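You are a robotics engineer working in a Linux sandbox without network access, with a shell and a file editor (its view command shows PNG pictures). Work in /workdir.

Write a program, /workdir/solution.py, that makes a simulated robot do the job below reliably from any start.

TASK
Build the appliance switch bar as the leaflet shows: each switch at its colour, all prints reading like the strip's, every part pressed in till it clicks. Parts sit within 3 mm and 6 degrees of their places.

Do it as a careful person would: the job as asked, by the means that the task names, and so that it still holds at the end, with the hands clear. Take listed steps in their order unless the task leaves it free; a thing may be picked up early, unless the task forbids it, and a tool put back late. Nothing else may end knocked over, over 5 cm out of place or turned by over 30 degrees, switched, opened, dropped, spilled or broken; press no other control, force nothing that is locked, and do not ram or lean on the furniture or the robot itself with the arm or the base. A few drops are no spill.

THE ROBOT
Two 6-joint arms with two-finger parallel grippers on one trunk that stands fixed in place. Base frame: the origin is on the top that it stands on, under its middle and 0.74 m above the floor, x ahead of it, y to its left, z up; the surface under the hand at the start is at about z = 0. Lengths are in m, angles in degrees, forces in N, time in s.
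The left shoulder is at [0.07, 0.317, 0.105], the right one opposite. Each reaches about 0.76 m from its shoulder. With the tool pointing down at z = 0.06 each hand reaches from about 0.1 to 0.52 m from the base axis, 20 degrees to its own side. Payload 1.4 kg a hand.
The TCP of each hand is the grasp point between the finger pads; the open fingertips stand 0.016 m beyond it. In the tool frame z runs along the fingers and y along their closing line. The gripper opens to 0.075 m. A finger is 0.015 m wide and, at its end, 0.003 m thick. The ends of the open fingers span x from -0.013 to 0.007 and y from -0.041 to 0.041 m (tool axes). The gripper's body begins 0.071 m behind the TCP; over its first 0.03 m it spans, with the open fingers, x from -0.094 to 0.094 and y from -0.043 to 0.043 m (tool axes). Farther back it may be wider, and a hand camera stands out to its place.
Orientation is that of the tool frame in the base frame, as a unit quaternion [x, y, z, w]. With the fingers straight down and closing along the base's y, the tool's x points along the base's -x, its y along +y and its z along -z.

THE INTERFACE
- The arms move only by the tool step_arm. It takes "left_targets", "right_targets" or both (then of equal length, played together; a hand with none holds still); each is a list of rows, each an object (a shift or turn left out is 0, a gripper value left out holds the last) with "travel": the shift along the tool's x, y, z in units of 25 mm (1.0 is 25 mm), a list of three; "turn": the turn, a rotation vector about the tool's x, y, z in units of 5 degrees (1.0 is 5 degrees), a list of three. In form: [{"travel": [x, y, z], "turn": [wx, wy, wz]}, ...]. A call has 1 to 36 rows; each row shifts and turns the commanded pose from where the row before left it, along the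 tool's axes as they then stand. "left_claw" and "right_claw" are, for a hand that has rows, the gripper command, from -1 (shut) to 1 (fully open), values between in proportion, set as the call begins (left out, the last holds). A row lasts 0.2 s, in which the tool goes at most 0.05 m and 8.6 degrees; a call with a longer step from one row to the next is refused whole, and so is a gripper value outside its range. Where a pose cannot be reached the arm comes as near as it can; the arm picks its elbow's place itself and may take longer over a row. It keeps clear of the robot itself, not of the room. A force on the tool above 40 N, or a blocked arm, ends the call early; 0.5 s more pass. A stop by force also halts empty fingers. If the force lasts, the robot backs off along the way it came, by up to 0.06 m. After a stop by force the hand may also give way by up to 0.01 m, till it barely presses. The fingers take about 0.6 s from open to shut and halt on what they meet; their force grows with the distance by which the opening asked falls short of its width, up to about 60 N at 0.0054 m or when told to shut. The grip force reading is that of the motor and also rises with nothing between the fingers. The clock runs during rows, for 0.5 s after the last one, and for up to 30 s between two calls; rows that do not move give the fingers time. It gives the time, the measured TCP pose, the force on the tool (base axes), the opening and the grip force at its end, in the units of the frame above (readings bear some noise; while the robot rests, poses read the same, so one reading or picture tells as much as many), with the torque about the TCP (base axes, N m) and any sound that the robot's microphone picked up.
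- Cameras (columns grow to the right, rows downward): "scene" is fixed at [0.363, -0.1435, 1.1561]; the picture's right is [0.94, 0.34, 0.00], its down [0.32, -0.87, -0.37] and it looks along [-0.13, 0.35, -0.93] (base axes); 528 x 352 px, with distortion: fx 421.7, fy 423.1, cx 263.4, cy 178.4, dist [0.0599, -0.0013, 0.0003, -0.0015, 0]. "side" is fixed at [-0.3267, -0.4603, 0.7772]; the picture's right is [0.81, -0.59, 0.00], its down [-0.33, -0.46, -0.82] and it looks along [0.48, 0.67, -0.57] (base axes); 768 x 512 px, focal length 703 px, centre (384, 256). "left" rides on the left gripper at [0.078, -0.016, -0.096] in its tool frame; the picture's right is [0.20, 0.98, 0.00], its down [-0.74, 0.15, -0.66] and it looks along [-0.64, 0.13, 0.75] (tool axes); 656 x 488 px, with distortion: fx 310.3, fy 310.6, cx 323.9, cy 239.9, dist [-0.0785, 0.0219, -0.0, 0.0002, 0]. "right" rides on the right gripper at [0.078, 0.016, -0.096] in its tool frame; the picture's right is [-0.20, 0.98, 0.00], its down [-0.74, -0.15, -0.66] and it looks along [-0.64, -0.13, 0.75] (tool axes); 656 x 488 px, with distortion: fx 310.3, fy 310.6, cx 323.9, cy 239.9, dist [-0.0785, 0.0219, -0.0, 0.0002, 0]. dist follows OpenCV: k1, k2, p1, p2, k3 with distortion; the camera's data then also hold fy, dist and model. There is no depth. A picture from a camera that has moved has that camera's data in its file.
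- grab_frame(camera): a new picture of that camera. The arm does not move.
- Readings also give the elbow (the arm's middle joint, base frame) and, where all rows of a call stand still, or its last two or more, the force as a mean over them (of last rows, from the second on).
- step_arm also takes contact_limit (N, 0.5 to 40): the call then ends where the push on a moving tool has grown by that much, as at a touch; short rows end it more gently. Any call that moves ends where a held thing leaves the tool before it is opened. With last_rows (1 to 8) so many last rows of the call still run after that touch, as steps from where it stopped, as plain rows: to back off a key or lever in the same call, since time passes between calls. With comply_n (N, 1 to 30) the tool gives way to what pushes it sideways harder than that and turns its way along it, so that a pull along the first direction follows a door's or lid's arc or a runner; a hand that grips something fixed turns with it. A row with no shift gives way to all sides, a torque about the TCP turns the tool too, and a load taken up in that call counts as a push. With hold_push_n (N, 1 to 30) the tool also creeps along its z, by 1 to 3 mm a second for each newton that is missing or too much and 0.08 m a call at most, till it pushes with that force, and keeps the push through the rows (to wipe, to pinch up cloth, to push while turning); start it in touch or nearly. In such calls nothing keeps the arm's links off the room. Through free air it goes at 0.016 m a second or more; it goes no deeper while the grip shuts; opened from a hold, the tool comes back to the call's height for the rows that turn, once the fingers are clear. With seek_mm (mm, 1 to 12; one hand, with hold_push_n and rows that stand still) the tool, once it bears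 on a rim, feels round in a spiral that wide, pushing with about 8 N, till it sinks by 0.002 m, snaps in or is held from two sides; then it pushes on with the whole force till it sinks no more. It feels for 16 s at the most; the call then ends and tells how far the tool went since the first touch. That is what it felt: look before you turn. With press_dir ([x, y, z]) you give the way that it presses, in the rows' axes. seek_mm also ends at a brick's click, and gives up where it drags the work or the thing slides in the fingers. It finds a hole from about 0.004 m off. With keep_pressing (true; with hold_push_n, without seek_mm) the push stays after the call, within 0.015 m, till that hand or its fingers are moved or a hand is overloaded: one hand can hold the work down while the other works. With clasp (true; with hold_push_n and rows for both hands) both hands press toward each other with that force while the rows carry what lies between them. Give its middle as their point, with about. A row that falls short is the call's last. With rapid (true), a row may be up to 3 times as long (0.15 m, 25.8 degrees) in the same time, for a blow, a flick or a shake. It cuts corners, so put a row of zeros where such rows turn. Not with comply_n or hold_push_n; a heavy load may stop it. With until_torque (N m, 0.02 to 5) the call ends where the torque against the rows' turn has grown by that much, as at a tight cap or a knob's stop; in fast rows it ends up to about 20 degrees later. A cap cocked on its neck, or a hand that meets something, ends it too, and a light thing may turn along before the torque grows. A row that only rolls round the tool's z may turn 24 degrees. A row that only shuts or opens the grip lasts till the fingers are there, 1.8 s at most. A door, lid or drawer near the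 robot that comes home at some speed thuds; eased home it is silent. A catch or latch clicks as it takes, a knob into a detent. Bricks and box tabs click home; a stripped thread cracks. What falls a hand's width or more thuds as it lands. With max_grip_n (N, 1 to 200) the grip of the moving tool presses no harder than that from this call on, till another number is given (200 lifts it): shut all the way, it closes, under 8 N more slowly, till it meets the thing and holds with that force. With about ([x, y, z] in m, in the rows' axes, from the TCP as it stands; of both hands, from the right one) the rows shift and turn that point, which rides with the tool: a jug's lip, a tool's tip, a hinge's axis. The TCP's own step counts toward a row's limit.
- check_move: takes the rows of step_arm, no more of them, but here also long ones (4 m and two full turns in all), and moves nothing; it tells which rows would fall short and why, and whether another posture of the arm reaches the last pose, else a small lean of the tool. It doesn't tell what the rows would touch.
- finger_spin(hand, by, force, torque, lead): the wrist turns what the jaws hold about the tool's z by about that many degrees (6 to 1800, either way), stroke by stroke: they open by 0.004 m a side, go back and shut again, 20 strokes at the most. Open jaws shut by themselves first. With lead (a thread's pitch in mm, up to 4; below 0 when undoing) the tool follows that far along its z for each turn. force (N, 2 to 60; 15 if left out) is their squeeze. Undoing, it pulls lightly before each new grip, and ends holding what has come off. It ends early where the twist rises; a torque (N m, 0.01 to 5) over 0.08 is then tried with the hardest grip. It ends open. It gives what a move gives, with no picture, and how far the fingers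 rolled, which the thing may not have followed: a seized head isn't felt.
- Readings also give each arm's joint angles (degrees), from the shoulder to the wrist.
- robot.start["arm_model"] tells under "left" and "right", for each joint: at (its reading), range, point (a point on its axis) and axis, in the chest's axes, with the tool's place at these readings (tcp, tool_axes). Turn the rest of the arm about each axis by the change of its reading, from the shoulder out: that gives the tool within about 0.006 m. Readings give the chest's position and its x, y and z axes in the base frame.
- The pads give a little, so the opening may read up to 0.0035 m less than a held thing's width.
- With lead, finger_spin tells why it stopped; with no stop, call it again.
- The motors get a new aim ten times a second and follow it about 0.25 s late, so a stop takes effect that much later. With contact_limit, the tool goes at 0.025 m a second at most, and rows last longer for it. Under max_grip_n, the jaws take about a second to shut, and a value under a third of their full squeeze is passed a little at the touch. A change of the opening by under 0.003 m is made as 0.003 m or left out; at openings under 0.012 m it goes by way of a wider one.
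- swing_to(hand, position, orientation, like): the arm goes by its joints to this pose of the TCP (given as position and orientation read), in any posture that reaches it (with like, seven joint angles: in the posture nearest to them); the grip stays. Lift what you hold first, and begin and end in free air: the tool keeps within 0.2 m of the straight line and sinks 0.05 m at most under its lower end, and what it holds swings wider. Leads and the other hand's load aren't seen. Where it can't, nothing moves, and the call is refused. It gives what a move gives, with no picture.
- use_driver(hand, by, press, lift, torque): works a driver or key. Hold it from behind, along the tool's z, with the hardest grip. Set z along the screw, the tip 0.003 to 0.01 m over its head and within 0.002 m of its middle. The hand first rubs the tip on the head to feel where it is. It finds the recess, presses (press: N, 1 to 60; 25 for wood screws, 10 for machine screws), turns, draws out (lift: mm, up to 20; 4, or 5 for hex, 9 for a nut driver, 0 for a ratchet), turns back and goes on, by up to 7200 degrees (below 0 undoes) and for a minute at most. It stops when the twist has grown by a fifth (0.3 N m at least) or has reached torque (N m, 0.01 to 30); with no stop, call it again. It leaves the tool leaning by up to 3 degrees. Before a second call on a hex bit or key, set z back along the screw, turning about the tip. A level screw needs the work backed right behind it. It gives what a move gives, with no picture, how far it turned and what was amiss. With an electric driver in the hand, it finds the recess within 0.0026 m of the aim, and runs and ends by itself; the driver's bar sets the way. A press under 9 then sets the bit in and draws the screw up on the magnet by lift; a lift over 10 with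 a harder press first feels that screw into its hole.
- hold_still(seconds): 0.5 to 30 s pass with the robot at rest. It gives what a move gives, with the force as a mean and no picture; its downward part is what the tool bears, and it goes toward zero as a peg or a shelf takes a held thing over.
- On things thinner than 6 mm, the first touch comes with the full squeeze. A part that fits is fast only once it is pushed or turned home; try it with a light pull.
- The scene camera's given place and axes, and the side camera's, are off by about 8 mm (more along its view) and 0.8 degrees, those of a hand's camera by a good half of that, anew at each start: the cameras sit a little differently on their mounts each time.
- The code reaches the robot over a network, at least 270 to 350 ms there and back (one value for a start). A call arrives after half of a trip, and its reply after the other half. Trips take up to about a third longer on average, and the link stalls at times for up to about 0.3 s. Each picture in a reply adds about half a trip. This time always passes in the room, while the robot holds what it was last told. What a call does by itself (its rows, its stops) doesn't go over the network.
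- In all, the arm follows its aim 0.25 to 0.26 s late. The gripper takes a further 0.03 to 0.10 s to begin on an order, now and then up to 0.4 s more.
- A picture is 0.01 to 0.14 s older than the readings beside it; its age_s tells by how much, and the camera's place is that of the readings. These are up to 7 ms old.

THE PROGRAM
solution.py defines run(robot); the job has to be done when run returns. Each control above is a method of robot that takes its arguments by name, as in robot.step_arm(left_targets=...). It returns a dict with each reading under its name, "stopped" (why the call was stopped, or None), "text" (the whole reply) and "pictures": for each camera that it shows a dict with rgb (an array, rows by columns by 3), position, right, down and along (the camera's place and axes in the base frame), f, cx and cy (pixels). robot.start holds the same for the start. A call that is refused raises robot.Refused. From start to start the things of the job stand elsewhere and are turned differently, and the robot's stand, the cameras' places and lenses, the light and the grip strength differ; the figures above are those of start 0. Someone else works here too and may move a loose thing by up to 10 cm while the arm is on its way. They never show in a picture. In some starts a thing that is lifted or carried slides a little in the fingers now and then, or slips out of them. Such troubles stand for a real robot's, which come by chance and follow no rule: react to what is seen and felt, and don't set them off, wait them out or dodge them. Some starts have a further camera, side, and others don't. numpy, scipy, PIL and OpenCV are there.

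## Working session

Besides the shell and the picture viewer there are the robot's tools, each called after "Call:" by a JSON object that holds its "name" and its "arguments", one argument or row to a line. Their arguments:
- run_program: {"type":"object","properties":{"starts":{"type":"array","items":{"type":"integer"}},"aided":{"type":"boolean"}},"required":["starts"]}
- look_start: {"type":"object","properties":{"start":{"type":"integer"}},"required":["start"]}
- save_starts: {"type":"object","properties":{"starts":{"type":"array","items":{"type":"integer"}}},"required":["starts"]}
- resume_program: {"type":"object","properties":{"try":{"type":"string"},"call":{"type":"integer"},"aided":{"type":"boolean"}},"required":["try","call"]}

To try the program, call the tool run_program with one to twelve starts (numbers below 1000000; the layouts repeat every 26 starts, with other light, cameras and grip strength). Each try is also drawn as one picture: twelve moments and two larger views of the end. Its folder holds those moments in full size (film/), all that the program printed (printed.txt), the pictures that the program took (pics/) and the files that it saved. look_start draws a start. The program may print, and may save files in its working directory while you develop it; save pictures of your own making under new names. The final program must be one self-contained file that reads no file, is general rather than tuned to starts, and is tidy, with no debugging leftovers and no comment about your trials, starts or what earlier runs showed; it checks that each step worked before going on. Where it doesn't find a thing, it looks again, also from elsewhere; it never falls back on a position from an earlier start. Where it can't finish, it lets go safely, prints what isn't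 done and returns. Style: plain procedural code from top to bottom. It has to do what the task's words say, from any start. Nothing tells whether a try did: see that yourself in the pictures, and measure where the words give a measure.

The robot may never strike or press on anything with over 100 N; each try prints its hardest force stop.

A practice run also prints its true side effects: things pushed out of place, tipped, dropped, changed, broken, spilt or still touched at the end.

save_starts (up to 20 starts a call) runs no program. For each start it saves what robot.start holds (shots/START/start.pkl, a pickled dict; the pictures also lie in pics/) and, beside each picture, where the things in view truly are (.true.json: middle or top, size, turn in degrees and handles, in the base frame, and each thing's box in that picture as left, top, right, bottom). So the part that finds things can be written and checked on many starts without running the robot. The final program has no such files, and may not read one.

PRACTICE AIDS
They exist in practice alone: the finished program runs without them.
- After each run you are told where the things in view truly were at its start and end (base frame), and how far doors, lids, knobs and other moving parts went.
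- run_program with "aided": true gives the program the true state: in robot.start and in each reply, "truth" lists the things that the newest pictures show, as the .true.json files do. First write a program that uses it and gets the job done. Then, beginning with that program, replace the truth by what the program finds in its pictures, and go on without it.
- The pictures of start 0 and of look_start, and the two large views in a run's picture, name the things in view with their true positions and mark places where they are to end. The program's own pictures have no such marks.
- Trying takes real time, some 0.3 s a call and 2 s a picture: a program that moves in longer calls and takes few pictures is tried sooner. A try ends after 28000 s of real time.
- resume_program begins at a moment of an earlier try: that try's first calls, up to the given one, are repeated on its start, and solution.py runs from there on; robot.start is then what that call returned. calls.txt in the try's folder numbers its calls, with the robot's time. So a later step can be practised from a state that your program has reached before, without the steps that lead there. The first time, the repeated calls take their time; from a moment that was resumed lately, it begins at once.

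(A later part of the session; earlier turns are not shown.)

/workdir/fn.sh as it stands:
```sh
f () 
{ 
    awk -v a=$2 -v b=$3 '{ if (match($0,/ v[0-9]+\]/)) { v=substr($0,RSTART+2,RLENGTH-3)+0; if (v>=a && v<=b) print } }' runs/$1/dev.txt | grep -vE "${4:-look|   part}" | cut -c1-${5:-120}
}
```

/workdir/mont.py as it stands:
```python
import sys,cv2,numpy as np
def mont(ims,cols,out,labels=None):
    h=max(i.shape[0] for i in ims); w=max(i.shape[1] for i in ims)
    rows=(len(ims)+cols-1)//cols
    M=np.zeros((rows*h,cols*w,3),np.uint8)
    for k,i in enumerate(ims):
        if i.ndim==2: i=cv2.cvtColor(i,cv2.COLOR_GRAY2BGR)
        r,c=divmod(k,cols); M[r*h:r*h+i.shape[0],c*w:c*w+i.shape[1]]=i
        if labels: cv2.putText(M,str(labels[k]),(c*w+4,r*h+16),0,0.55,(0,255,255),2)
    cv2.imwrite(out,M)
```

Call:
{"name": "run_program", "arguments": {
  "starts": [105,106,107,108,109,110,111,112,113,114,115,116]
}}

```text
start 105: the program ran to its end; ended at 1376 s after 660 calls; force stops 0; side effects: none; picture: runs/047_start105/film.png
truly, at the start (base frame, m): cable grommet middle [0.262, 0.1, 0.008], turned -168.0 degrees; cable grommet middle [0.325, 0.075, 0.008], turned -125.0 degrees; grid frame middle [0.42, 0.465, 0.017], turned -90.0 degrees; red oven switch module middle [0.29, -0.001, 0.012], turned 60.0 degrees; blue fridge switch module middle [0.143, 0.67, 0.012], turned -72.0 degrees; green washer switch module middle [0.252, 0.576, 0.012], turned -7.0 degrees; yellow hood switch module middle [0.449, 0.665, 0.012], turned -102.0 degrees; fuse module middle [0.163, 0.379, 0.012], turned 7.0 degrees; fuse module middle [0.208, 0.509, 0.012], turned 174.0 degrees; fuse module middle [0.106, 0.042, 0.012], turned 71.0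 degrees; fuse module middle [0.263, 0.642, 0.012], turned -89.0 degrees; clip-on face plate middle [0.42, 0.155, 0.017], turned -90.0 degrees; red tap valve middle [0.415, -0.25, 0.035], turned -90.0 degrees; cross handle middle [0.33, -0.265, 0.007], turned -100.0 degrees; blue tap valve middle [0.415, -0.18, 0.035], turned -90.0 degrees; spout bush middle [0.33, -0.175, 0.011], turned -90.0 degrees
truly, at the end (base frame, m): cable grommet middle [0.285, 0.25, 0.024], turned -123.0 degrees; cable grommet middle [0.285, 0.37, 0.024], turned -79.0 degrees; grid frame middle [0.285, 0.31, 0.053], turned -90.0 degrees; red oven switch module middle [0.285, 0.401, 0.053], turned -90.0 degrees; blue fridge switch module middle [0.285, 0.349, 0.053], turned -90.0 degrees; green washer switch module middle [0.285, 0.297, 0.053], turned -90.0 degrees; yellow hood switch module middle [0.285, 0.245, 0.053], turned -90.0 degrees; fuse module middle [0.285, 0.323, 0.052], turned -90.0 degrees; fuse module middle [0.285, 0.375, 0.052], turned -90.0 degrees; fuse module middle [0.285, 0.219, 0.052], turned -90.0 degrees; fuse module middle [0.285, 0.271, 0.052], turned -90.0 degrees; clip-on face plate middle [0.285, 0.31, 0.062], turned -90.0 degrees; pillar base ring middle [0.245, -0.275, 0.004], turned -90.0 degrees; cross handle middle [0.33, -0.265, 0.007], turned -100.0 degrees; blue index button middle [0.245, -0.2, 0.008], turned -90.0 degrees; spout bush middle [0.33, -0.175, 0.011], turned -90.0 degrees

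start 106: the program ran to its end; ended at 1417 s after 694 calls; force stops 0; side effects: none; picture: runs/047_start106/film.png
truly, at the start (base frame, m): cable grommet middle [0.419, -0.044, 0.008], turned 18.0 degrees; cable grommet middle [0.204, 0.244, 0.008], turned -14.0 degrees; grid frame middle [0.42, 0.465, 0.017], turned -90.0 degrees; red oven switch module middle [0.338, 0.13, 0.012], turned 166.0 degrees; blue fridge switch module middle [0.341, 0.672, 0.012], turned 82.0 degrees; green washer switch module middle [0.36, 0.293, 0.012], turned -1.0 degrees; yellow hood switch module middle [0.135, 0.545, 0.012], turned -68.0 degrees; fuse module middle [0.254, 0.635, 0.012], turned 158.0 degrees; fuse module middle [0.268, 0.52, 0.012], turned 73.0 degrees; fuse module middle [0.089, 0.153, 0.012], turned -4.0 degrees; fuse module middle [0.338, 0.562, 0.012], turned -152.0 degrees; clip-on face plate middle [0.42, 0.155, 0.017], turned -90.0 degrees; red tap valve middle [0.415, -0.25, 0.035], turned -90.0 degrees; cross handle middle [0.33, -0.265, 0.007], turned -100.0 degrees; blue tap valve middle [0.415, -0.18, 0.035], turned -90.0 degrees; spout bush middle [0.33, -0.175, 0.011], turned -90.0 degrees
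truly, at the end (base frame, m): cable grommet middle [0.285, 0.37, 0.024], turned 47.0 degrees; cable grommet middle [0.285, 0.25, 0.024], turned -30.0 degrees; grid frame middle [0.285, 0.31, 0.053], turned -90.0 degrees; red oven switch module middle [0.285, 0.401, 0.053], turned -90.0 degrees; blue fridge switch module middle [0.285, 0.349, 0.053], turned -90.0 degrees; green washer switch module middle [0.285, 0.297, 0.053], turned -90.0 degrees; yellow hood switch module middle [0.285, 0.245, 0.053], turned -90.0 degrees; fuse module middle [0.285, 0.271, 0.052], turned -90.0 degrees; fuse module middle [0.285, 0.375, 0.052], turned -90.0 degrees; fuse module middle [0.285, 0.219, 0.052], turned -90.0 degrees; fuse module middle [0.285, 0.323, 0.052], turned -90.0 degrees; clip-on face plate middle [0.285, 0.31, 0.062], turned -90.0 degrees; pillar base ring middle [0.245, -0.275, 0.004], turned -90.0 degrees; cross handle middle [0.33, -0.265, 0.007], turned -100.0 degrees; blue index button middle [0.245, -0.2, 0.008], turned -90.0 degrees; spout bush middle [0.33, -0.175, 0.011], turned -90.0 degrees

start 107: the program ran to its end; ended at 1343 s after 640 calls; force stops 0; side effects: none; picture: runs/047_start107/film.png
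truly, at the start (base frame, m): cable grommet middle [0.18, 0.111, 0.008], turned 8.0 degrees; cable grommet middle [0.254, -0.013, 0.008], turned 10.0 degrees; grid frame middle [0.42, 0.465, 0.017], turned -90.0 degrees; red oven switch module middle [0.291, 0.13, 0.012], turned 80.0 degrees; blue fridge switch module middle [0.051, 0.562, 0.012], turned 119.0 degrees; green washer switch module middle [0.2, 0.336, 0.012], turned -13.0 degrees; yellow hood switch module middle [0.33, 0.751, 0.012], turned -166.0 degrees; fuse module middle [0.175, 0.661, 0.012], turned 168.0 degrees; fuse module middle [0.169, 0.569, 0.012], turned 130.0 degrees; fuse module middle [0.341, 0.033, 0.012], turned -93.0 degrees; fuse module middle [0.342, 0.622, 0.012], turned -158.0 degrees; clip-on face plate middle [0.42, 0.155, 0.017], turned -90.0 degrees; red tap valve middle [0.415, -0.25, 0.035], turned -90.0 degrees; cross handle middle [0.33, -0.265, 0.007], turned -100.0 degrees; blue tap valve middle [0.415, -0.18, 0.035], turned -90.0 degrees; spout bush middle [0.33, -0.175, 0.011], turned -90.0 degrees
truly, at the end (base frame, m): cable grommet middle [0.285, 0.25, 0.024], turned 69.0 degrees; cable grommet middle [0.284, 0.37, 0.024], turned 73.0 degrees; grid frame middle [0.285, 0.31, 0.053], turned -90.0 degrees; red oven switch module middle [0.285, 0.401, 0.053], turned -90.0 degrees; blue fridge switch module middle [0.285, 0.349, 0.053], turned -90.0 degrees; green washer switch module middle [0.285, 0.297, 0.053], turned -90.0 degrees; yellow hood switch module middle [0.285, 0.245, 0.053], turned -90.0 degrees; fuse module middle [0.285, 0.271, 0.052], turned -90.0 degrees; fuse module middle [0.285, 0.375, 0.052], turned -90.0 degrees; fuse module middle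 [0.285, 0.219, 0.052], turned -90.0 degrees; fuse module middle [0.285, 0.323, 0.052], turned -90.0 degrees; clip-on face plate middle [0.285, 0.31, 0.062], turned -90.0 degrees; pillar base ring middle [0.245, -0.275, 0.004], turned -90.0 degrees; cross handle middle [0.33, -0.265, 0.007], turned -100.0 degrees; blue index button middle [0.245, -0.2, 0.008], turned -90.0 degrees; spout bush middle [0.33, -0.175, 0.011], turned -90.0 degrees

start 108: the program ran to its end; ended at 1239 s after 580 calls; force stops 0; side effects: none; picture: runs/047_start108/film.png
truly, at the start (base frame, m): cable grommet middle [0.215, 0.381, 0.008], turned -118.0 degrees; cable grommet middle [0.389, -0.072, 0.008], turned -177.0 degrees; grid frame middle [0.42, 0.465, 0.017], turned -90.0 degrees; red oven switch module middle [0.118, 0.121, 0.012], turned -117.0 degrees; blue fridge switch module middle [0.282, 0.601, 0.012], turned 69.0 degrees; green washer switch module middle [0.231, 0.679, 0.012], turned -75.0 degrees; yellow hood switch module middle [0.25, 0.537, 0.012], turned -83.0 degrees; fuse module middle [0.334, 0.696, 0.012], turned -30.0 degrees; fuse module middle [0.201, 0.284, 0.012], turned 74.0 degrees; fuse module middle [0.26, 0.043, 0.012], turned 173.0 degrees; fuse module middle [0.14, 0.473, 0.012], turned -128.0 degrees; clip-on face plate middle [0.42, 0.155, 0.017], turned -90.0 degrees; red tap valve middle [0.415, -0.25, 0.035], turned -90.0 degrees; cross handle middle [0.33, -0.265, 0.007], turned -100.0 degrees; blue tap valve middle [0.415, -0.18, 0.035], turned -90.0 degrees; spout bush middle [0.33, -0.175, 0.011], turned -90.0 degrees
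truly, at the end (base frame, m): cable grommet middle [0.285, 0.37, 0.024], turned -117.0 degrees; cable grommet middle [0.285, 0.25, 0.024], turned -133.0 degrees; grid frame middle [0.285, 0.31, 0.053], turned -90.0 degrees; red oven switch module middle [0.285, 0.401, 0.053], turned -90.0 degrees; blue fridge switch module middle [0.285, 0.349, 0.053], turned -90.0 degrees; green washer switch module middle [0.285, 0.297, 0.053], turned -90.0 degrees; yellow hood switch module middle [0.285, 0.245, 0.053], turned -90.0 degrees; fuse module middle [0.285, 0.271, 0.052], turned -90.0 degrees; fuse module middle [0.285, 0.375, 0.052], turned -90.0 degrees; fuse module middle [0.285, 0.219, 0.052], turned -90.0 degrees; fuse module middle [0.285, 0.323, 0.052], turned -90.0 degrees; clip-on face plate middle [0.285, 0.31, 0.062], turned -90.0 degrees; pillar base ring middle [0.245, -0.275, 0.004], turned -90.0 degrees; cross handle middle [0.33, -0.265, 0.007], turned -100.0 degrees; blue index button middle [0.245, -0.2, 0.008], turned -90.0 degrees; spout bush middle [0.33, -0.175, 0.011], turned -90.0 degrees

start 109: the program ran to its end; ended at 1482 s after 710 calls; force stops 0; side effects: none; picture: runs/047_start109/film.png
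truly, at the start (base frame, m): cable grommet middle [0.147, 0.09, 0.008], turned -5.0 degrees; cable grommet middle [0.09, -0.164, 0.008], turned -85.0 degrees; grid frame middle [0.42, 0.265, 0.017], turned -90.0 degrees; red oven switch module middle [0.103, 0.022, 0.012], turned -117.0 degrees; blue fridge switch module middle [0.211, 0.454, 0.012], turned 26.0 degrees; green washer switch module middle [0.126, 0.206, 0.012], turned 88.0 degrees; yellow hood switch module middle [0.262, 0.336, 0.012], turned -68.0 degrees; fuse module middle [0.359, 0.142, 0.012], turned -170.0 degrees; fuse module middle [0.333, 0.39, 0.012], turned 63.0 degrees; fuse module middle [0.426, -0.288, 0.012], turned 74.0 degrees; fuse module middle [0.21, 0.193, 0.012], turned -10.0 degrees; clip-on face plate middle [0.42, -0.045, 0.017], turned -90.0 degrees; blue tap valve middle [0.415, -0.38, 0.035], turned -90.0 degrees; spout bush middle [0.33, -0.375, 0.011], turned -90.0 degrees; valve shroud middle [0.255, -0.325, 0.017], turned -90.0 degrees; red tap valve middle [0.415, -0.45, 0.035], turned -90.0 degrees
truly, at the end (base frame, m): cable grommet middle [0.285, 0.05, 0.024], turned 73.0 degrees; cable grommet middle [0.285, 0.17, 0.024], turned 48.0 degrees; grid frame middle [0.285, 0.11, 0.053], turned -90.0 degrees; red oven switch module middle [0.285, 0.201, 0.053], turned -89.0 degrees; blue fridge switch module middle [0.285, 0.149, 0.053], turned -90.0 degrees; green washer switch module middle [0.285, 0.097, 0.053], turned -90.0 degrees; yellow hood switch module middle [0.285, 0.045, 0.053], turned -90.0 degrees; fuse module middle [0.285, 0.123, 0.052], turned -90.0 degrees; fuse module middle [0.285, 0.175, 0.052], turned -90.0 degrees; fuse module middle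 [0.285, 0.071, 0.052], turned -90.0 degrees; fuse module middle [0.285, 0.019, 0.052], turned -90.0 degrees; clip-on face plate middle [0.285, 0.11, 0.062], turned -90.0 degrees; valve shroud middle [0.255, -0.325, 0.017], turned -90.0 degrees; spout bush middle [0.33, -0.375, 0.011], turned -90.0 degrees; blue index button middle [0.245, -0.4, 0.008], turned -90.0 degrees; blue tap valve middle [0.415, -0.38, 0.035], turned -90.0 degrees

start 110: the program ran to its end; ended at 1233 s after 565 calls; force stops 0; side effects: none; picture: runs/047_start110/film.png
truly, at the start (base frame, m): cable grommet middle [0.321, 0.098, 0.008], turned -81.0 degrees; cable grommet middle [0.109, -0.083, 0.008], turned -51.0 degrees; grid frame middle [0.42, 0.465, 0.017], turned -90.0 degrees; red oven switch module middle [0.173, 0.207, 0.012], turned 10.0 degrees; blue fridge switch module middle [0.191, 0.418, 0.012], turned 154.0 degrees; green washer switch module middle [0.36, 0.262, 0.012], turned 179.0 degrees; yellow hood switch module middle [0.156, 0.603, 0.012], turned -175.0 degrees; fuse module middle [0.32, 0.526, 0.012], turned 46.0 degrees; fuse module middle [0.259, 0.605, 0.012], turned -47.0 degrees; fuse module middle [0.179, 0.05, 0.012], turned -88.0 degrees; fuse module middle [0.179, 0.504, 0.012], turned -110.0 degrees; clip-on face plate middle [0.42, 0.155, 0.017], turned -90.0 degrees; red tap valve middle [0.415, -0.25, 0.035], turned -90.0 degrees; cross handle middle [0.33, -0.265, 0.007], turned -100.0 degrees; blue tap valve middle [0.415, -0.18, 0.035], turned -90.0 degrees; spout bush middle [0.33, -0.175, 0.011], turned -90.0 degrees
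truly, at the end (base frame, m): cable grommet middle [0.285, 0.25, 0.024], turned -49.0 degrees; cable grommet middle [0.285, 0.37, 0.024], turned 22.0 degrees; grid frame middle [0.285, 0.31, 0.053], turned -90.0 degrees; red oven switch module middle [0.285, 0.401, 0.053], turned -90.0 degrees; blue fridge switch module middle [0.285, 0.349, 0.053], turned -90.0 degrees; green washer switch module middle [0.285, 0.297, 0.053], turned -90.0 degrees; yellow hood switch module middle [0.285, 0.245, 0.053], turned -90.0 degrees; fuse module middle [0.285, 0.375, 0.052], turned -90.0 degrees; fuse module middle [0.285, 0.271, 0.052], turned -90.0 degrees; fuse module middle [0.285, 0.219, 0.052], turned -90.0 degrees; fuse module middle [0.285, 0.323, 0.052], turned -90.0 degrees; clip-on face plate middle [0.285, 0.31, 0.062], turned -90.0 degrees; pillar base ring middle [0.245, -0.275, 0.004], turned -90.0 degrees; cross handle middle [0.33, -0.265, 0.007], turned -100.0 degrees; blue index button middle [0.245, -0.2, 0.008], turned -90.0 degrees; spout bush middle [0.33, -0.175, 0.011], turned -90.0 degrees

start 111: the program ran to its end; ended at 1210 s after 591 calls; force stops 0; side effects: none; picture: runs/047_start111/film.png
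truly, at the start (base frame, m): cable grommet middle [0.212, 0.182, 0.008], turned 98.0 degrees; cable grommet middle [0.082, 0.097, 0.008], turned -16.0 degrees; grid frame middle [0.42, 0.465, 0.017], turned -90.0 degrees; red oven switch module middle [0.359, -0.028, 0.012], turned -122.0 degrees; blue fridge switch module middle [0.268, 0.696, 0.012], turned -44.0 degrees; green washer switch module middle [0.368, 0.645, 0.012], turned -81.0 degrees; yellow hood switch module middle [0.132, 0.685, 0.012], turned 159.0 degrees; fuse module middle [0.337, 0.533, 0.012], turned 155.0 degrees; fuse module middle [0.188, 0.408, 0.012], turned 46.0 degrees; fuse module middle [0.366, 0.247, 0.012], turned 103.0 degrees; fuse module middle [0.157, 0.578, 0.012], turned 134.0 degrees; clip-on face plate middle [0.42, 0.155, 0.017], turned -90.0 degrees; red tap valve middle [0.415, -0.25, 0.035], turned -90.0 degrees; cross handle middle [0.33, -0.265, 0.007], turned -100.0 degrees; blue tap valve middle [0.415, -0.18, 0.035], turned -90.0 degrees; spout bush middle [0.33, -0.175, 0.011], turned -90.0 degrees
truly, at the end (base frame, m): cable grommet middle [0.285, 0.25, 0.024], turned 102.0 degrees; cable grommet middle [0.285, 0.37, 0.024], turned 15.0 degrees; grid frame middle [0.285, 0.31, 0.053], turned -90.0 degrees; red oven switch module middle [0.285, 0.401, 0.053], turned -90.0 degrees; blue fridge switch module middle [0.285, 0.349, 0.053], turned -90.0 degrees; green washer switch module middle [0.285, 0.297, 0.053], turned -90.0 degrees; yellow hood switch module middle [0.285, 0.245, 0.053], turned -90.0 degrees; fuse module middle [0.285, 0.323, 0.052], turned -90.0 degrees; fuse module middle [0.285, 0.375, 0.052], turned -90.0 degrees; fuse module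 middle [0.285, 0.219, 0.052], turned -90.0 degrees; fuse module middle [0.285, 0.271, 0.052], turned -90.0 degrees; clip-on face plate middle [0.285, 0.31, 0.062], turned -90.0 degrees; pillar base ring middle [0.245, -0.275, 0.004], turned -90.0 degrees; cross handle middle [0.33, -0.265, 0.007], turned -100.0 degrees; blue index button middle [0.245, -0.2, 0.008], turned -90.0 degrees; spout bush middle [0.33, -0.175, 0.011], turned -90.0 degrees

start 112: the program ran to its end; ended at 1430 s after 710 calls; force stops 0; side effects: none; picture: runs/047_start112/film.png
truly, at the start (base frame, m): cable grommet middle [0.183, -0.241, 0.008], turned 28.0 degrees; cable grommet middle [0.196, -0.108, 0.008], turned 169.0 degrees; grid frame middle [0.42, 0.265, 0.017], turned -90.0 degrees; red oven switch module middle [0.155, 0.057, 0.012], turned 167.0 degrees; blue fridge switch module middle [0.286, 0.506, 0.012], turned 109.0 degrees; green washer switch module middle [0.241, 0.381, 0.012], turned -94.0 degrees; yellow hood switch module middle [0.242, 0.303, 0.012], turned -119.0 degrees; fuse module middle [0.202, 0.231, 0.012], turned 29.0 degrees; fuse module middle [0.364, 0.239, 0.012], turned 30.0 degrees; fuse module middle [0.081, -0.105, 0.012], turned 143.0 degrees; fuse module middle [0.228, 0.511, 0.012], turned 5.0 degrees; clip-on face plate middle [0.42, -0.045, 0.017], turned -90.0 degrees; blue tap valve middle [0.415, -0.38, 0.035], turned -90.0 degrees; spout bush middle [0.33, -0.375, 0.011], turned -90.0 degrees; valve shroud middle [0.255, -0.325, 0.017], turned -90.0 degrees; red tap valve middle [0.415, -0.45, 0.035], turned -90.0 degrees
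truly, at the end (base frame, m): cable grommet middle [0.285, 0.17, 0.024], turned 118.0 degrees; cable grommet middle [0.285, 0.05, 0.024], turned -136.0 degrees; grid frame middle [0.285, 0.11, 0.053], turned -90.0 degrees; red oven switch module middle [0.285, 0.201, 0.053], turned -90.0 degrees; blue fridge switch module middle [0.285, 0.149, 0.053], turned -90.0 degrees; green washer switch module middle [0.285, 0.097, 0.053], turned -90.0 degrees; yellow hood switch module middle [0.285, 0.045, 0.053], turned -91.0 degrees; fuse module middle [0.285, 0.071, 0.052], turned -90.0 degrees; fuse module middle [0.285, 0.175, 0.052], turned -91.0 degrees; fuse module middle [0.285, 0.019, 0.052], turned -90.0 degrees; fuse module middle [0.285, 0.123, 0.052], turned -90.0 degrees; clip-on face plate middle [0.285, 0.11, 0.062], turned -90.0 degrees; valve shroud middle [0.255, -0.325, 0.017], turned -90.0 degrees; spout bush middle [0.33, -0.375, 0.011], turned -90.0 degrees; blue index button middle [0.245, -0.4, 0.008], turned -90.0 degrees; blue tap valve middle [0.415, -0.38, 0.035], turned -90.0 degrees

start 113: the program ran to its end; ended at 1268 s after 588 calls; force stops 0; side effects: none; picture: runs/047_start113/film.png
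truly, at the start (base frame, m): cable grommet middle [0.187, 0.005, 0.008], turned -140.0 degrees; cable grommet middle [0.416, -0.024, 0.008], turned -14.0 degrees; grid frame middle [0.42, 0.465, 0.017], turned -90.0 degrees; red oven switch module middle [0.137, 0.09, 0.012], turned 72.0 degrees; blue fridge switch module middle [0.332, 0.513, 0.012], turned 110.0 degrees; green washer switch module middle [0.09, 0.486, 0.012], turned 33.0 degrees; yellow hood switch module middle [0.302, 0.719, 0.012], turned -141.0 degrees; fuse module middle [0.203, 0.276, 0.012], turned -129.0 degrees; fuse module middle [0.277, 0.592, 0.012], turned 167.0 degrees; fuse module middle [0.298, 0.129, 0.012], turned 21.0 degrees; fuse module middle [0.208, 0.47, 0.012], turned 174.0 degrees; clip-on face plate middle [0.42, 0.155, 0.017], turned -90.0 degrees; red tap valve middle [0.415, -0.25, 0.035], turned -90.0 degrees; cross handle middle [0.33, -0.265, 0.007], turned -100.0 degrees; blue tap valve middle [0.415, -0.18, 0.035], turned -90.0 degrees; spout bush middle [0.33, -0.175, 0.011], turned -90.0 degrees
truly, at the end (base frame, m): cable grommet middle [0.285, 0.25, 0.024], turned -79.0 degrees; cable grommet middle [0.285, 0.37, 0.024], turned -45.0 degrees; grid frame middle [0.285, 0.31, 0.053], turned -90.0 degrees; red oven switch module middle [0.285, 0.401, 0.053], turned -90.0 degrees; blue fridge switch module middle [0.285, 0.349, 0.053], turned -90.0 degrees; green washer switch module middle [0.285, 0.297, 0.053], turned -90.0 degrees; yellow hood switch module middle [0.285, 0.245, 0.053], turned -90.0 degrees; fuse module middle [0.285, 0.271, 0.052], turned -90.0 degrees; fuse module middle [0.285, 0.375, 0.052], turned -90.0 degrees; fuse module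 middle [0.285, 0.219, 0.052], turned -90.0 degrees; fuse module middle [0.285, 0.323, 0.052], turned -90.0 degrees; clip-on face plate middle [0.285, 0.31, 0.062], turned -90.0 degrees; pillar base ring middle [0.245, -0.275, 0.004], turned -90.0 degrees; cross handle middle [0.33, -0.265, 0.007], turned -100.0 degrees; blue index button middle [0.245, -0.2, 0.008], turned -90.0 degrees; spout bush middle [0.33, -0.175, 0.011], turned -90.0 degrees

start 114: the program ran to its end; ended at 1198 s after 587 calls; force stops 0; side effects: none; picture: runs/047_start114/film.png
truly, at the start (base frame, m): cable grommet middle [0.28, 0.032, 0.008], turned -111.0 degrees; cable grommet middle [0.196, 0.202, 0.008], turned -129.0 degrees; grid frame middle [0.42, 0.465, 0.017], turned -90.0 degrees; red oven switch module middle [0.267, 0.125, 0.012], turned -75.0 degrees; blue fridge switch module middle [0.357, 0.646, 0.012], turned -50.0 degrees; green washer switch module middle [0.199, 0.494, 0.012], turned -7.0 degrees; yellow hood switch module middle [0.236, 0.636, 0.012], turned -64.0 degrees; fuse module middle [0.357, 0.718, 0.012], turned 165.0 degrees; fuse module middle [0.053, 0.487, 0.012], turned 68.0 degrees; fuse module middle [0.424, -0.086, 0.012], turned -86.0 degrees; fuse module middle [0.131, 0.723, 0.012], turned 24.0 degrees; clip-on face plate middle [0.42, 0.155, 0.017], turned -90.0 degrees; red tap valve middle [0.415, -0.25, 0.035], turned -90.0 degrees; cross handle middle [0.33, -0.265, 0.007], turned -100.0 degrees; blue tap valve middle [0.415, -0.18, 0.035], turned -90.0 degrees; spout bush middle [0.33, -0.175, 0.011], turned -90.0 degrees
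truly, at the end (base frame, m): cable grommet middle [0.285, 0.37, 0.024], turned -67.0 degrees; cable grommet middle [0.285, 0.25, 0.024], turned -113.0 degrees; grid frame middle [0.285, 0.31, 0.053], turned -90.0 degrees; red oven switch module middle [0.285, 0.401, 0.053], turned -90.0 degrees; blue fridge switch module middle [0.285, 0.349, 0.053], turned -90.0 degrees; green washer switch module middle [0.285, 0.297, 0.053], turned -90.0 degrees; yellow hood switch module middle [0.285, 0.245, 0.053], turned -90.0 degrees; fuse module middle [0.285, 0.271, 0.052], turned -90.0 degrees; fuse module middle [0.285, 0.323, 0.052], turned -90.0 degrees; fuse module middle [0.285, 0.219, 0.052], turned -90.0 degrees; fuse module middle [0.285, 0.375, 0.052], turned -90.0 degrees; clip-on face plate middle [0.285, 0.31, 0.062], turned -90.0 degrees; pillar base ring middle [0.245, -0.275, 0.004], turned -90.0 degrees; cross handle middle [0.33, -0.265, 0.007], turned -100.0 degrees; blue index button middle [0.245, -0.2, 0.008], turned -90.0 degrees; spout bush middle [0.33, -0.175, 0.011], turned -90.0 degrees

start 115: the program ran to its end; ended at 1485 s after 741 calls; force stops 0; side effects: none; picture: runs/047_start115/film.png
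truly, at the start (base frame, m): cable grommet middle [0.351, -0.124, 0.008], turned -108.0 degrees; cable grommet middle [0.321, -0.008, 0.008], turned -79.0 degrees; grid frame middle [0.42, 0.465, 0.017], turned -90.0 degrees; red oven switch module middle [0.219, 0.095, 0.012], turned -127.0 degrees; blue fridge switch module middle [0.31, 0.601, 0.012], turned 63.0 degrees; green washer switch module middle [0.365, 0.47, 0.012], turned -128.0 degrees; yellow hood switch module middle [0.036, 0.628, 0.012], turned -68.0 degrees; fuse module middle [0.391, 0.702, 0.012], turned 146.0 degrees; fuse module middle [0.088, 0.546, 0.012], turned -8.0 degrees; fuse module middle [0.203, -0.067, 0.012], turned -92.0 degrees; fuse module middle [0.131, 0.387, 0.012], turned -63.0 degrees; clip-on face plate middle [0.42, 0.155, 0.017], turned -90.0 degrees; red tap valve middle [0.415, -0.25, 0.035], turned -90.0 degrees; cross handle middle [0.33, -0.265, 0.007], turned -100.0 degrees; blue tap valve middle [0.415, -0.18, 0.035], turned -90.0 degrees; spout bush middle [0.33, -0.175, 0.011], turned -90.0 degrees
truly, at the end (base frame, m): cable grommet middle [0.285, 0.37, 0.023], turned 25.0 degrees; cable grommet middle [0.285, 0.25, 0.024], turned -39.0 degrees; grid frame middle [0.285, 0.31, 0.053], turned -90.0 degrees; red oven switch module middle [0.285, 0.401, 0.053], turned -90.0 degrees; blue fridge switch module middle [0.285, 0.349, 0.053], turned -90.0 degrees; green washer switch module middle [0.285, 0.297, 0.053], turned -90.0 degrees; yellow hood switch module middle [0.285, 0.245, 0.053], turned -90.0 degrees; fuse module middle [0.285, 0.323, 0.052], turned -90.0 degrees; fuse module middle [0.285, 0.375, 0.052], turned -90.0 degrees; fuse module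 middle [0.285, 0.219, 0.052], turned -90.0 degrees; fuse module middle [0.285, 0.271, 0.052], turned -90.0 degrees; clip-on face plate middle [0.285, 0.31, 0.062], turned -90.0 degrees; pillar base ring middle [0.245, -0.275, 0.004], turned -90.0 degrees; cross handle middle [0.33, -0.265, 0.007], turned -100.0 degrees; blue index button middle [0.245, -0.2, 0.008], turned -90.0 degrees; spout bush middle [0.33, -0.175, 0.011], turned -90.0 degrees

start 116: the program ran to its end; ended at 6047 s after 2599 calls; force stops 0; side effects: none; picture: runs/047_start116/film.png
truly, at the start (base frame, m): cable grommet middle [0.201, 0.227, 0.008], turned 150.0 degrees; cable grommet middle [0.272, -0.008, 0.008], turned -129.0 degrees; grid frame middle [0.42, 0.465, 0.017], turned -90.0 degrees; red oven switch module middle [0.209, 0.04, 0.012], turned 20.0 degrees; blue fridge switch module middle [0.153, 0.629, 0.012], turned -72.0 degrees; green washer switch module middle [0.318, 0.545, 0.012], turned 60.0 degrees; yellow hood switch module middle [0.228, 0.634, 0.012], turned -3.0 degrees; fuse module middle [0.179, 0.378, 0.012], turned -17.0 degrees; fuse module middle [0.345, 0.693, 0.012], turned -73.0 degrees; fuse module middle [0.323, -0.07, 0.012], turned -96.0 degrees; fuse module middle [0.1, 0.7, 0.012], turned 47.0 degrees; clip-on face plate middle [0.42, 0.155, 0.017], turned -90.0 degrees; red tap valve middle [0.415, -0.25, 0.035], turned -90.0 degrees; cross handle middle [0.33, -0.265, 0.007], turned -100.0 degrees; blue tap valve middle [0.415, -0.18, 0.035], turned -90.0 degrees; spout bush middle [0.33, -0.175, 0.011], turned -90.0 degrees
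truly, at the end (base frame, m): cable grommet middle [0.285, 0.37, 0.024], turned -83.0 degrees; grid frame middle [0.285, 0.31, 0.053], turned -90.0 degrees; red oven switch module middle [0.285, 0.401, 0.053], turned -90.0 degrees; blue fridge switch module middle [0.398, 0.588, 0.018], turned 123.0 degrees; green washer switch module middle [0.285, 0.297, 0.053], turned -90.0 degrees; yellow hood switch module middle [0.285, 0.245, 0.053], turned -90.0 degrees; fuse module middle [0.179, 0.378, 0.012], turned -17.0 degrees; fuse module middle [0.272, 0.564, 0.012], turned -32.0 degrees; fuse module middle [0.323, -0.07, 0.012], turned -96.0 degrees; fuse module middle [0.1, 0.7, 0.012], turned 47.0 degrees; clip-on face plate middle [0.42, 0.155, 0.017], turned -90.0 degrees; pillar base ring middle [0.245, -0.275, 0.004], turned -90.0 degrees; cross handle middle [0.33, -0.265, 0.007], turned -100.0 degrees; blue index button middle [0.245, -0.2, 0.008], turned -90.0 degrees; spout bush middle [0.33, -0.175, 0.011], turned -90.0 degrees; red tap valve middle [0.415, -0.25, 0.035], turned -90.0 degrees
Not done, as no blue could be fitted: switches, fuses, face plate.
```

```bash
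cd /workdir; . ./fn.sh; python sm.py 047 | cut -c1-900
```

```text
047_start105 .GRO .GRO .GRI ..GRE ........b seek@66 b !did not go in@66 .RED ....BLU ....YEL ...FUS ..FUS ...FUS ..FUS .PLA  real time 847 cpu 85 mem 262 
047_start106 .GRO .recons .GRO .GRI ..BLU ...b YEL ....GRE ....!no clear way for arm@79 ...b !is not seen in fingers@97 ..RED ...FUS ..FUS ...FUS .!no clear way for arm@130 ...FUS .!slip@142 .PLA  real time 915 cpu 103 mem 277 
047_start107 .GRO .POP@28 GRO? .GRI ...b GRE ..b RED ..BLU ......!slip@81 .lost@84 recons ...YEL? press@95 ...FUS ..FUS ..FUS ..FUS .PLA  real time 795 cpu 75 mem 267 
047_start108 .GRO .GRO .GRI ...BLU ...b YEL ..RED ........GRE .b FUS ..FUS ...FUS ....FUS .PLA  real time 769 cpu 68 mem 256 
047_start109 .GRO .!fingers did not get ro@18 ..GRO .GRI .!no clear way for arm@31 ..b seek@46 RED? press@47 .lost@49 .!no clear way for arm@49 ...YEL ..GRE ...BLU .!no clear way for arm@77 ...FUS? press@90 .recons ..FUS? press@102 .recons ...FUS ....FUS .PLA  real time 924 cpu 98 mem 262 
047_start110 .GRO .GRO .GRI ....GRE ...BLU ..RED ....YEL ...FUS ..FUS ..FUS ...FUS .PLA  real time 745 cpu 70 mem 255 
047_start111 .GRO .GRO .GRI ...BLU ...GRE .lost@54 ..YEL ......RED ...FUS ..FUS ..FUS ..FUS .PLA  real time 761 cpu 81 mem 267 
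047_start112 .GRO ..GRO .GRI ...b seek@47 b !did not go in@47 .lost@49 ....YEL ..RED ..GRE ..BLU ...FUS ..FUS? press@103 ...FUS? press@114 ..FUS? press@126 .!fingers did not get ro@128 .PLA  real time 898 cpu 81 mem 267 
047_start113 .GRO ..lost@20 recons ..GRO .GRI ..BLU ..GRE ...........RED ....YEL .b FUS ...FUS ..FUS ..FUS .PLA  real time 814 cpu 84 mem 261 
047_start114 .GRO nograsp@25 .GRO .GRI ....BLU ..GRE ..b RED ...YEL ..FUS ..FUS ....FUS ...FUS .PLA  real time 778 cpu 73 mem 267 
047_start115 .GRO .GRO? .GRI ...RED ....BLU ..b seek@76 b !did not go in@76 .GRE .!no clear way for arm@83 ....YEL ..FUS ..b FUS .!no clear way for arm@117 .!no clear way for arm@117 .!no clear way for arm@117 shove@117 !no clear way for arm@117 ....FUS .!no clear way for arm@128 shove@128 !no clear way for arm@128 .!no clear way for arm@129 .!no clear way for arm@129 shove@129 !no clear way for arm@129 shove@129 !no clear way for arm@129 shove@129 !no clear way for arm@129 shovex2@129 !no clear way for arm@130 .!no clear way for arm@130 nograsp@131 shove@131 !no clear way for arm@131 shove@131 !no clear way for arm@131 shovex2@131 !no clear way for arm@132 .!no clear way for arm@132 shove@132 !no clear way for arm@132 shove@132 lost@134 ...FUS .PLA  real time 985 cpu 149 mem 278 
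047_start116 .GRO .lost@26 .GRO .GRI ...b GRE ...RED ..YEL ...!slip@76 ..fallen .lost@96 .lost@106 .lost@121 .lost@124 fallen .!has left fingers@143 fallen ..lost@150 fallen? .!no clear way for arm@179 .....lost@189 fallen? fallen ..lost@217 fallen .lost@232 .lost@238 fallen .shove@254 lost@255 .lost@265 .lost@267 ..lost@276 .lost@278 .lost@281 fallen .lost@297 recons .lost@298 .lost@299 fallen .!has left fingers@317 fallen .lost@323 fallen nograsp@333 .lost@334 fallen ...lost@350 fallen .lost@366 fallen ..lost@382 fallen .lost@397 fallen nograsp@410 .!no clear way for arm@410 shove@410 lost@411 fallen nograsp@420 ..lost@422 fallen? fallen .lost@450 ....fallen .!has left fingers@471 fallen nograsp@475 .lost@476 fallen nograsp@489 .lost@490 fallen nograsp@503 .!no clear way for arm@503 shove@503 lost@504 fallen? fallen .lost@530 .lost@535 fallen .!has left fingers@551 fallen? .lost@559 fa
```

```bash
cd /workdir; . ./fn.sh; tail -1 runs/047_start116/dev.txt; f 047_start116 72 160 "look|   part|  push|line|REPLY|arrive" 190 | head -120
```

```text
[2599 6047s v732] real time 6940 cpu 4539 mem 627
[329 648s v72]   refit True 0.69 blue [ 0.   1.4 -1.2  1.3 -1.1 -0.6]
[334 658s v72]   grip [-0.3  0.5  0.4] w 37.0 of 38 49.8
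[336 660s v73]   hold 0.77 0.96 n 125 w 37.0 [-0.1  0.1 -0.4 -0.4  3.2 -0.1]
[336 660s v73] PLACE blue [-260.   -80.    22.2] [0. 0. 1.] False 1000
[339 669s v74]   hold 0.88 0.87 n 125 w 37.0 [-0.  -0.1  0.1  0.  -0.1  0. ]
[341 674s v74]   down [ 1.6 -1.8 -0.9] [0.3, -1.7, 0.1]
[343 679s v74] PICK blue at [-258.8  -82.3   22.3] left cost 0 from [-0. -0.  1.] x [1. 0. 0.]
[346 686s v75]   refit True 0.84 blue [ 0.8 -0.2 -0.7 -0.1  0.5  0.5]
[349 695s v75]   grip [-0.2  0.4  0.6] w 37.0 of 38 49.8
[351 697s v76]   hold 0.82 0.86 n 164 w 37.0 [-0.1  0.1 -1.   0.   0.2 -0.2]
[351 697s v76] PLACE blue [-39.    0.   56.7] [0. 0. 1.] True 1000
[353 700s v76] TROUBLE the arm was stopped: stopped in row 7 (left hand): the held thing left the tool; the commanded pose is now the measured one
[356 702s v77] PICK module at [-389.3   58.9   12.4] left cost 1 from [ 1.  -0.  -0.2] x [-0.2  0.  -1. ]
[361 711s v78]   refit True 0.80 module [-1.2 -1.6  0.5 -0.1  0.3  0.2]
[363 718s v78]   grip [-0.4  0.2  0.4] w 37.0 of 38 49.9
[365 721s v79]   hold 0.94 0.90 n 122 w 37.0 [-0.4 -0.3  1.   0.1  0.6  0.3]
[365 721s v79] PLACE module [-260.   -20.    12.3] [1.  0.  0.1] False 0
[368 724s v80]   hold 0.87 0.88 n 136 w 37.0 [-0.  -0.2  0.1 -0.1 -0.   0. ]
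[370 730s v80]   down [ 1.3 -0.1 -0.5] [-1.5, -1.7, -1.6]
[372 734s v80] PICK module at [-258.7  -20.2   12.4] left cost 0 from [ 0.7 -0.   0.7] x [-0.7  0.   0.7]
[375 742s v81]   refit True 0.71 fuse [ 0.6 -0.3 -2.3  0.4 -0.8 -0.4]
[419 819s v95]   FALLEN blue (array([  7.1, -24.5,  76.5]), array([ 0.9,  0.1, -0.4]), np.float64(0.7569444444444444))
[419 819s v95] PICK blue at [  7.1 -24.5  76.5] left cost 1 from [ 1.  -0.  -0.2] x [0.2 0.  1. ]
[423 854s v96]   refit False 0.76 blue [ 0. -0. -0. -0.  0.  0.]
[451 906s v105] PICK blue at [-293.2  110.5   12.4] left cost 8 from [ 1.  -0.   0.3] x [-0.3  0.   1. ]
[455 912s v106]   refit False 0.53 blue [-0.  0.  0.  0.  0. -0.]
[499 997s v120] PICK blue at [-295.5  111.8   12.6] left cost 8 from [ 1.  -0.   0.3] x [-0.3  0.   1. ]
[503 1004s v121]   refit False 0.54 blue [ 0.  0.  0.  0. -0.  0.]
[510 1020s v123] PICK blue at [-269.7  112.3   12.5] left cost 0 from [ 0.7 -0.   0.7] x [-0.7  0.   0.7]
[514 1030s v124]   refit False 0.81 blue [-0.  0.  0.  0.  0.  0.]
[570 1143s v141]   FALLEN blue (array([ 85.2, -49.8,  35.8]), array([ 0.5, -0.1, -0.8]), np.float64(0.7441860465116279))
[570 1143s v141] PICK blue at [ 85.2 -49.8  35.8] left cost 3 from [ 0.6 -0.  -0.8] x [-0.8  0.  -0.6]
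[576 1184s v142]   refit True 0.62 blue [ 2.   5.1 -1.   1.4 -5.6  1.1]
[579 1193s v142]   grip [ 0.3 -0.8 -0.2] w 0.0 of 32.9 34.4
[581 1195s v143] TROUBLE the part has left the fingers
[598 1219s v148]   FALLEN blue (array([-57.8, -50.7,  35.9]), array([-0.6,  0. , -0.8]), np.float64(0.7675675675675676))
[598 1219s v148] PICK blue at [-57.8 -50.7  35.9] left cost 3 from [-0.6 -0.  -0.8] x [ 0.8  0.  -0.6]
[602 1254s v149]   refit True 0.76 blue [-2.2  6.8 -1.4  0.3  5.7 -0. ]
[602 1254s v149] PICK blue at [-64.6 -49.6  38.4] left cost 3 from [-0.6 -0.  -0.8] x [ 0.8  0.  -0.6]
[605 1259s v150]   refit False 0.76 blue [ 0.  0. -0. -0. -0.  0.]
```

```bash
cd /workdir; . ./fn.sh; export OMP_NUM_THREADS=1; grep -E "PICK|FALLEN|SHOVE" runs/047_start116/dev.txt | awk 'NR>22' | cut -c1-110 | awk 'NR%2==0' | head -70; python pv.py 047_start116 77 105 106 121 123 124
```

```text
[570 1143s v141] PICK blue at [ 85.2 -49.8  35.8] left cost 3 from [ 0.6 -0.  -0.8] x [-0.8  0.  -0.6]
[598 1219s v148] PICK blue at [-57.8 -50.7  35.9] left cost 3 from [-0.6 -0.  -0.8] x [ 0.8  0.  -0.6]
[655 1359s v165]   FALLEN blue False
[701 1469s v179] PICK module at [ -69.6 -110.3   12.4] left cost 8 from [ 0.7 -0.   0.7] x [-0.7  0.   0.7]
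[710 1515s v180] PICK module at [ -69.6 -110.3   12.4] left cost 0 from [ 1.  -0.   0.1] x [-0.1  0.   1. ]
[716 1526s v182] PICK module at [374.1  39.1  12.4] left cost 0 from [ 0.7 -0.   0.7] x [-0.7  0.   0.7]
[783 1650s v202]   FALLEN blue False
[824 1754s v215] PICK blue at [ -3.4 -41.   57.2] left cost 3 from [ 0. -0. -1.] x [1. 0. 0.]
[880 1890s v231]   FALLEN blue (array([223.9, 124.9,  20.7]), array([ 0.2, -0.1, -1. ]), np.float64(0.78761061
[904 1956s v237] PICK blue at [-264.8  111.1   24.4] left cost 1 from [ 0.9 -0.   0.4] x [-0.4  0.   0.9]
[959 2062s v253] PICK blue at [ 18.3 -49.7  33.4] left cost 3 from [-0.6 -0.  -0.8] x [ 0.8  0.  -0.6]
[998 2165s v264] PICK module at [-277.5  109.7   22.4] left cost 0 from [-0. -0.  1.] x [-1.  0. -0.]
[1024 2213s v271] PICK module at [ -69.8 -110.7   12.4] left cost 0 from [ 1.  -0.   0.1] x [-0.1  0.   1. ]
[1047 2257s v277] PICK blue at [-269.8  114.4   12.4] left cost 0 from [ 0.7 -0.   0.7] x [-0.7  0.   0.7]
[1111 2372s v296]   FALLEN blue (array([47.1,  1.3, 75.6]), array([-0.1, -0. ,  1. ]), np.float64(0.9268292682
[1117 2416s v297] PICK module at [17.3 -0.2 93.9] left cost 0 from [-0. -0.  1.] x [-1.  0. -0.]
[1179 2536s v315]   FALLEN blue (array([-45.2, -50.4,  35.2]), array([-0.6,  0.1, -0.8]), np.float64(0.8413793
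[1205 2609s v322]   FALLEN blue (array([ 12.6, -24. ,  78. ]), array([-0.9, -0.3, -0.4]), np.float64(0.7483443
[1241 2710s v333]   FALLEN blue (array([239.6, 115.2,  41.9]), array([-0.7,  0. , -0.8]), np.float64(0.7430555
[1286 2827s v347]   FALLEN blue (array([-76.6,   3.2,  84.8]), array([ 0.2, -0.1,  1. ]), np.float64(0.7804878
[1290 2862s v348] PICK module at [-69.   -2.3  86.1] left cost 0 from [ 0.7 -0.   0.7] x [ 0.7  0.  -0.7]
[1345 2980s v365]   FALLEN blue (array([38.5,  3.8, 83.1]), array([0.1, 0.1, 1. ]), np.float64(0.7247191011235
[1394 3095s v380]   FALLEN blue (array([40.1, -2.2, 82.9]), array([ 0.1, -0.1,  1. ]), np.float64(0.7485714285
[1398 3130s v381] PICK module at [30.9 -7.7 79.5] left cost 0 from [-0. -0.  1.] x [1. 0. 0.]
[1445 3220s v396] PICK blue at [ 16.5 -23.9  76.3] left cost 1 from [ 1.  -0.  -0.2] x [0.2 0.  1. ]
[1499 3345s v410] PICK blue at [-48.2 -46.7  31.9] left cost 3 from [ 0. -0. -1.] x [-1.  0. -0.]
[1535 3439s v420]   FALLEN blue (array([220.9, 125.5,  36.4]), array([-0.5, -0.1, -0.8]), np.float64(0.7559523
[1539 3478s v421] PICK blue at [220.7 122.7  29.3] left cost 3 from [ 0. -0. -1.] x [1. 0. 0.]
[1632 3677s v449]   FALLEN blue (array([ 6.3, -7.5, 91.9]), array([-0.1,  0.1,  1. ]), np.float64(0.7134831460
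[1638 3718s v450] PICK module at [ -69.7 -111.3   12.4] left cost 0 from [ 1.  -0.   0.1] x [-0.1  0.   1. ]
[1645 3731s v452] PICK module at [-387.3 -188.6   12.4] left cost 0 from [ 0.7 -0.   0.7] x [-0.7  0.   0.7]
[1700 3833s v469]   FALLEN blue (array([ 37.2, -51.2,  36.6]), array([ 0.6, -0.1, -0.8]), np.float64(0.8116883
[1724 3904s v475]   FALLEN blue (array([ 72.7, -50.4,  35.5]), array([-0.5,  0.3, -0.8]), np.float64(0.7771084
[1768 4013s v489]   FALLEN blue (array([-94.2,  27.2,  82.5]), array([ 0. , -0.9, -0.4]), np.float64(0.7758620
[1812 4120s v503]   FALLEN blue (array([  3.5, -49.7,  34.5]), array([ 0.5,  0.4, -0.8]), np.float64(0.7407407
[1815 4153s v503] SHOVE blue [  3.5 -49.7  34.5] left [-47.9 -10.5   0. ]
[1903 4349s v529]   FALLEN blue (array([74.4,  9.5, 78.1]), array([ 0.3,  0.2, -0.9]), np.float64(0.7702702702
[1920 4411s v534] PICK module at [-286.6  114.9   12.6] left cost 8 from [ 0.7 -0.   0.7] x [-0.7  0.   0.7]
[1972 4497s v549] PICK blue at [-8.9 -0.7 69.5] left cost 3 from [-0.6 -0.  -0.8] x [ 0.8  0.  -0.6]
[2004 4608s v558] PICK module at [-276.2  107.2   11.4] left cost 3 from [ 0.6 -0.  -0.8] x [-0.8  0.  -0.6]
[2052 4693s v573] PICK blue at [233.1 127.2  21.6] left cost 3 from [ 0. -0. -1.] x [1. 0. 0.]
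[2073 4756s v578] SHOVE blue [221.8 114.8  45.4] left [  9.6 -48.    0. ]
[2177 5006s v608]   FALLEN blue (array([  9.7, -18.2,  75. ]), array([-0.7,  0. , -0.7]), np.float64(0.7709923
[2183 5045s v609] SHOVE blue [ 6.7 -9.7 80.7] left [ 8.1 48.3  0. ]
[2191 5064s v611] PICK module at [-229.5  154.3   22.3] left cost 0 from [ 0.7 -0.   0.7] x [ 0.7  0.  -0.7]
[2242 5157s v627] PICK blue at [44.9 -1.2 81.9] left cost 1 from [-0.7 -0.  -0.7] x [ 0.7  0.  -0.7]
[2249 5203s v629] PICK module at [ 2.2 -0.3 75.5] left cost 0 from [-0. -0.  1.] x [-1.  0. -0.]
[2269 5237s v635] PICK module at [-56.8 -29.1  76.7] left cost 0 from [-0. -0.  1.] x [-1.  0. -0.]
[2276 5278s v636] PICK module at [-283.8  117.3   22.4] left cost 3 from [-0.  -0.7  0.7] x [-0.  -0.7 -0.7]
[2390 5521s v670]   FALLEN blue False
[2396 5562s v671] PICK module at [-256.5  -17.7   12.7] left cost 0 from [ 0.7 -0.   0.7] x [-0.7  0.   0.7]
[2402 5573s v673] PICK module at [373.7  38.7  12.6] left cost 0 from [ 0.7 -0.   0.7] x [-0.7  0.   0.7]
[2449 5663s v688] PICK blue at [ 37.3 -51.1  36.5] left cost 3 from [-0.6 -0.  -0.8] x [ 0.8  0.  -0.6]
[2455 5704s v689] SHOVE blue [ 35.3 -47.6  32.8] left [-41.3 -26.4   0. ]
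[2462 5726s v691] SHOVE blue [ 38.3 -36.7  32.9] left [48.1 -9.3  0. ]
[2496 5785s v702] PICK blue at [40.1 -1.6 71. ] left cost 3 from [ 0.6 -0.  -0.8] x [-0.8  0.  -0.6]
[2521 5858s v709] PICK blue at [ 71.7 -48.8  31.5] left cost 3 from [ 0.6 -0.  -0.8] x [-0.8  0.  -0.6]
```

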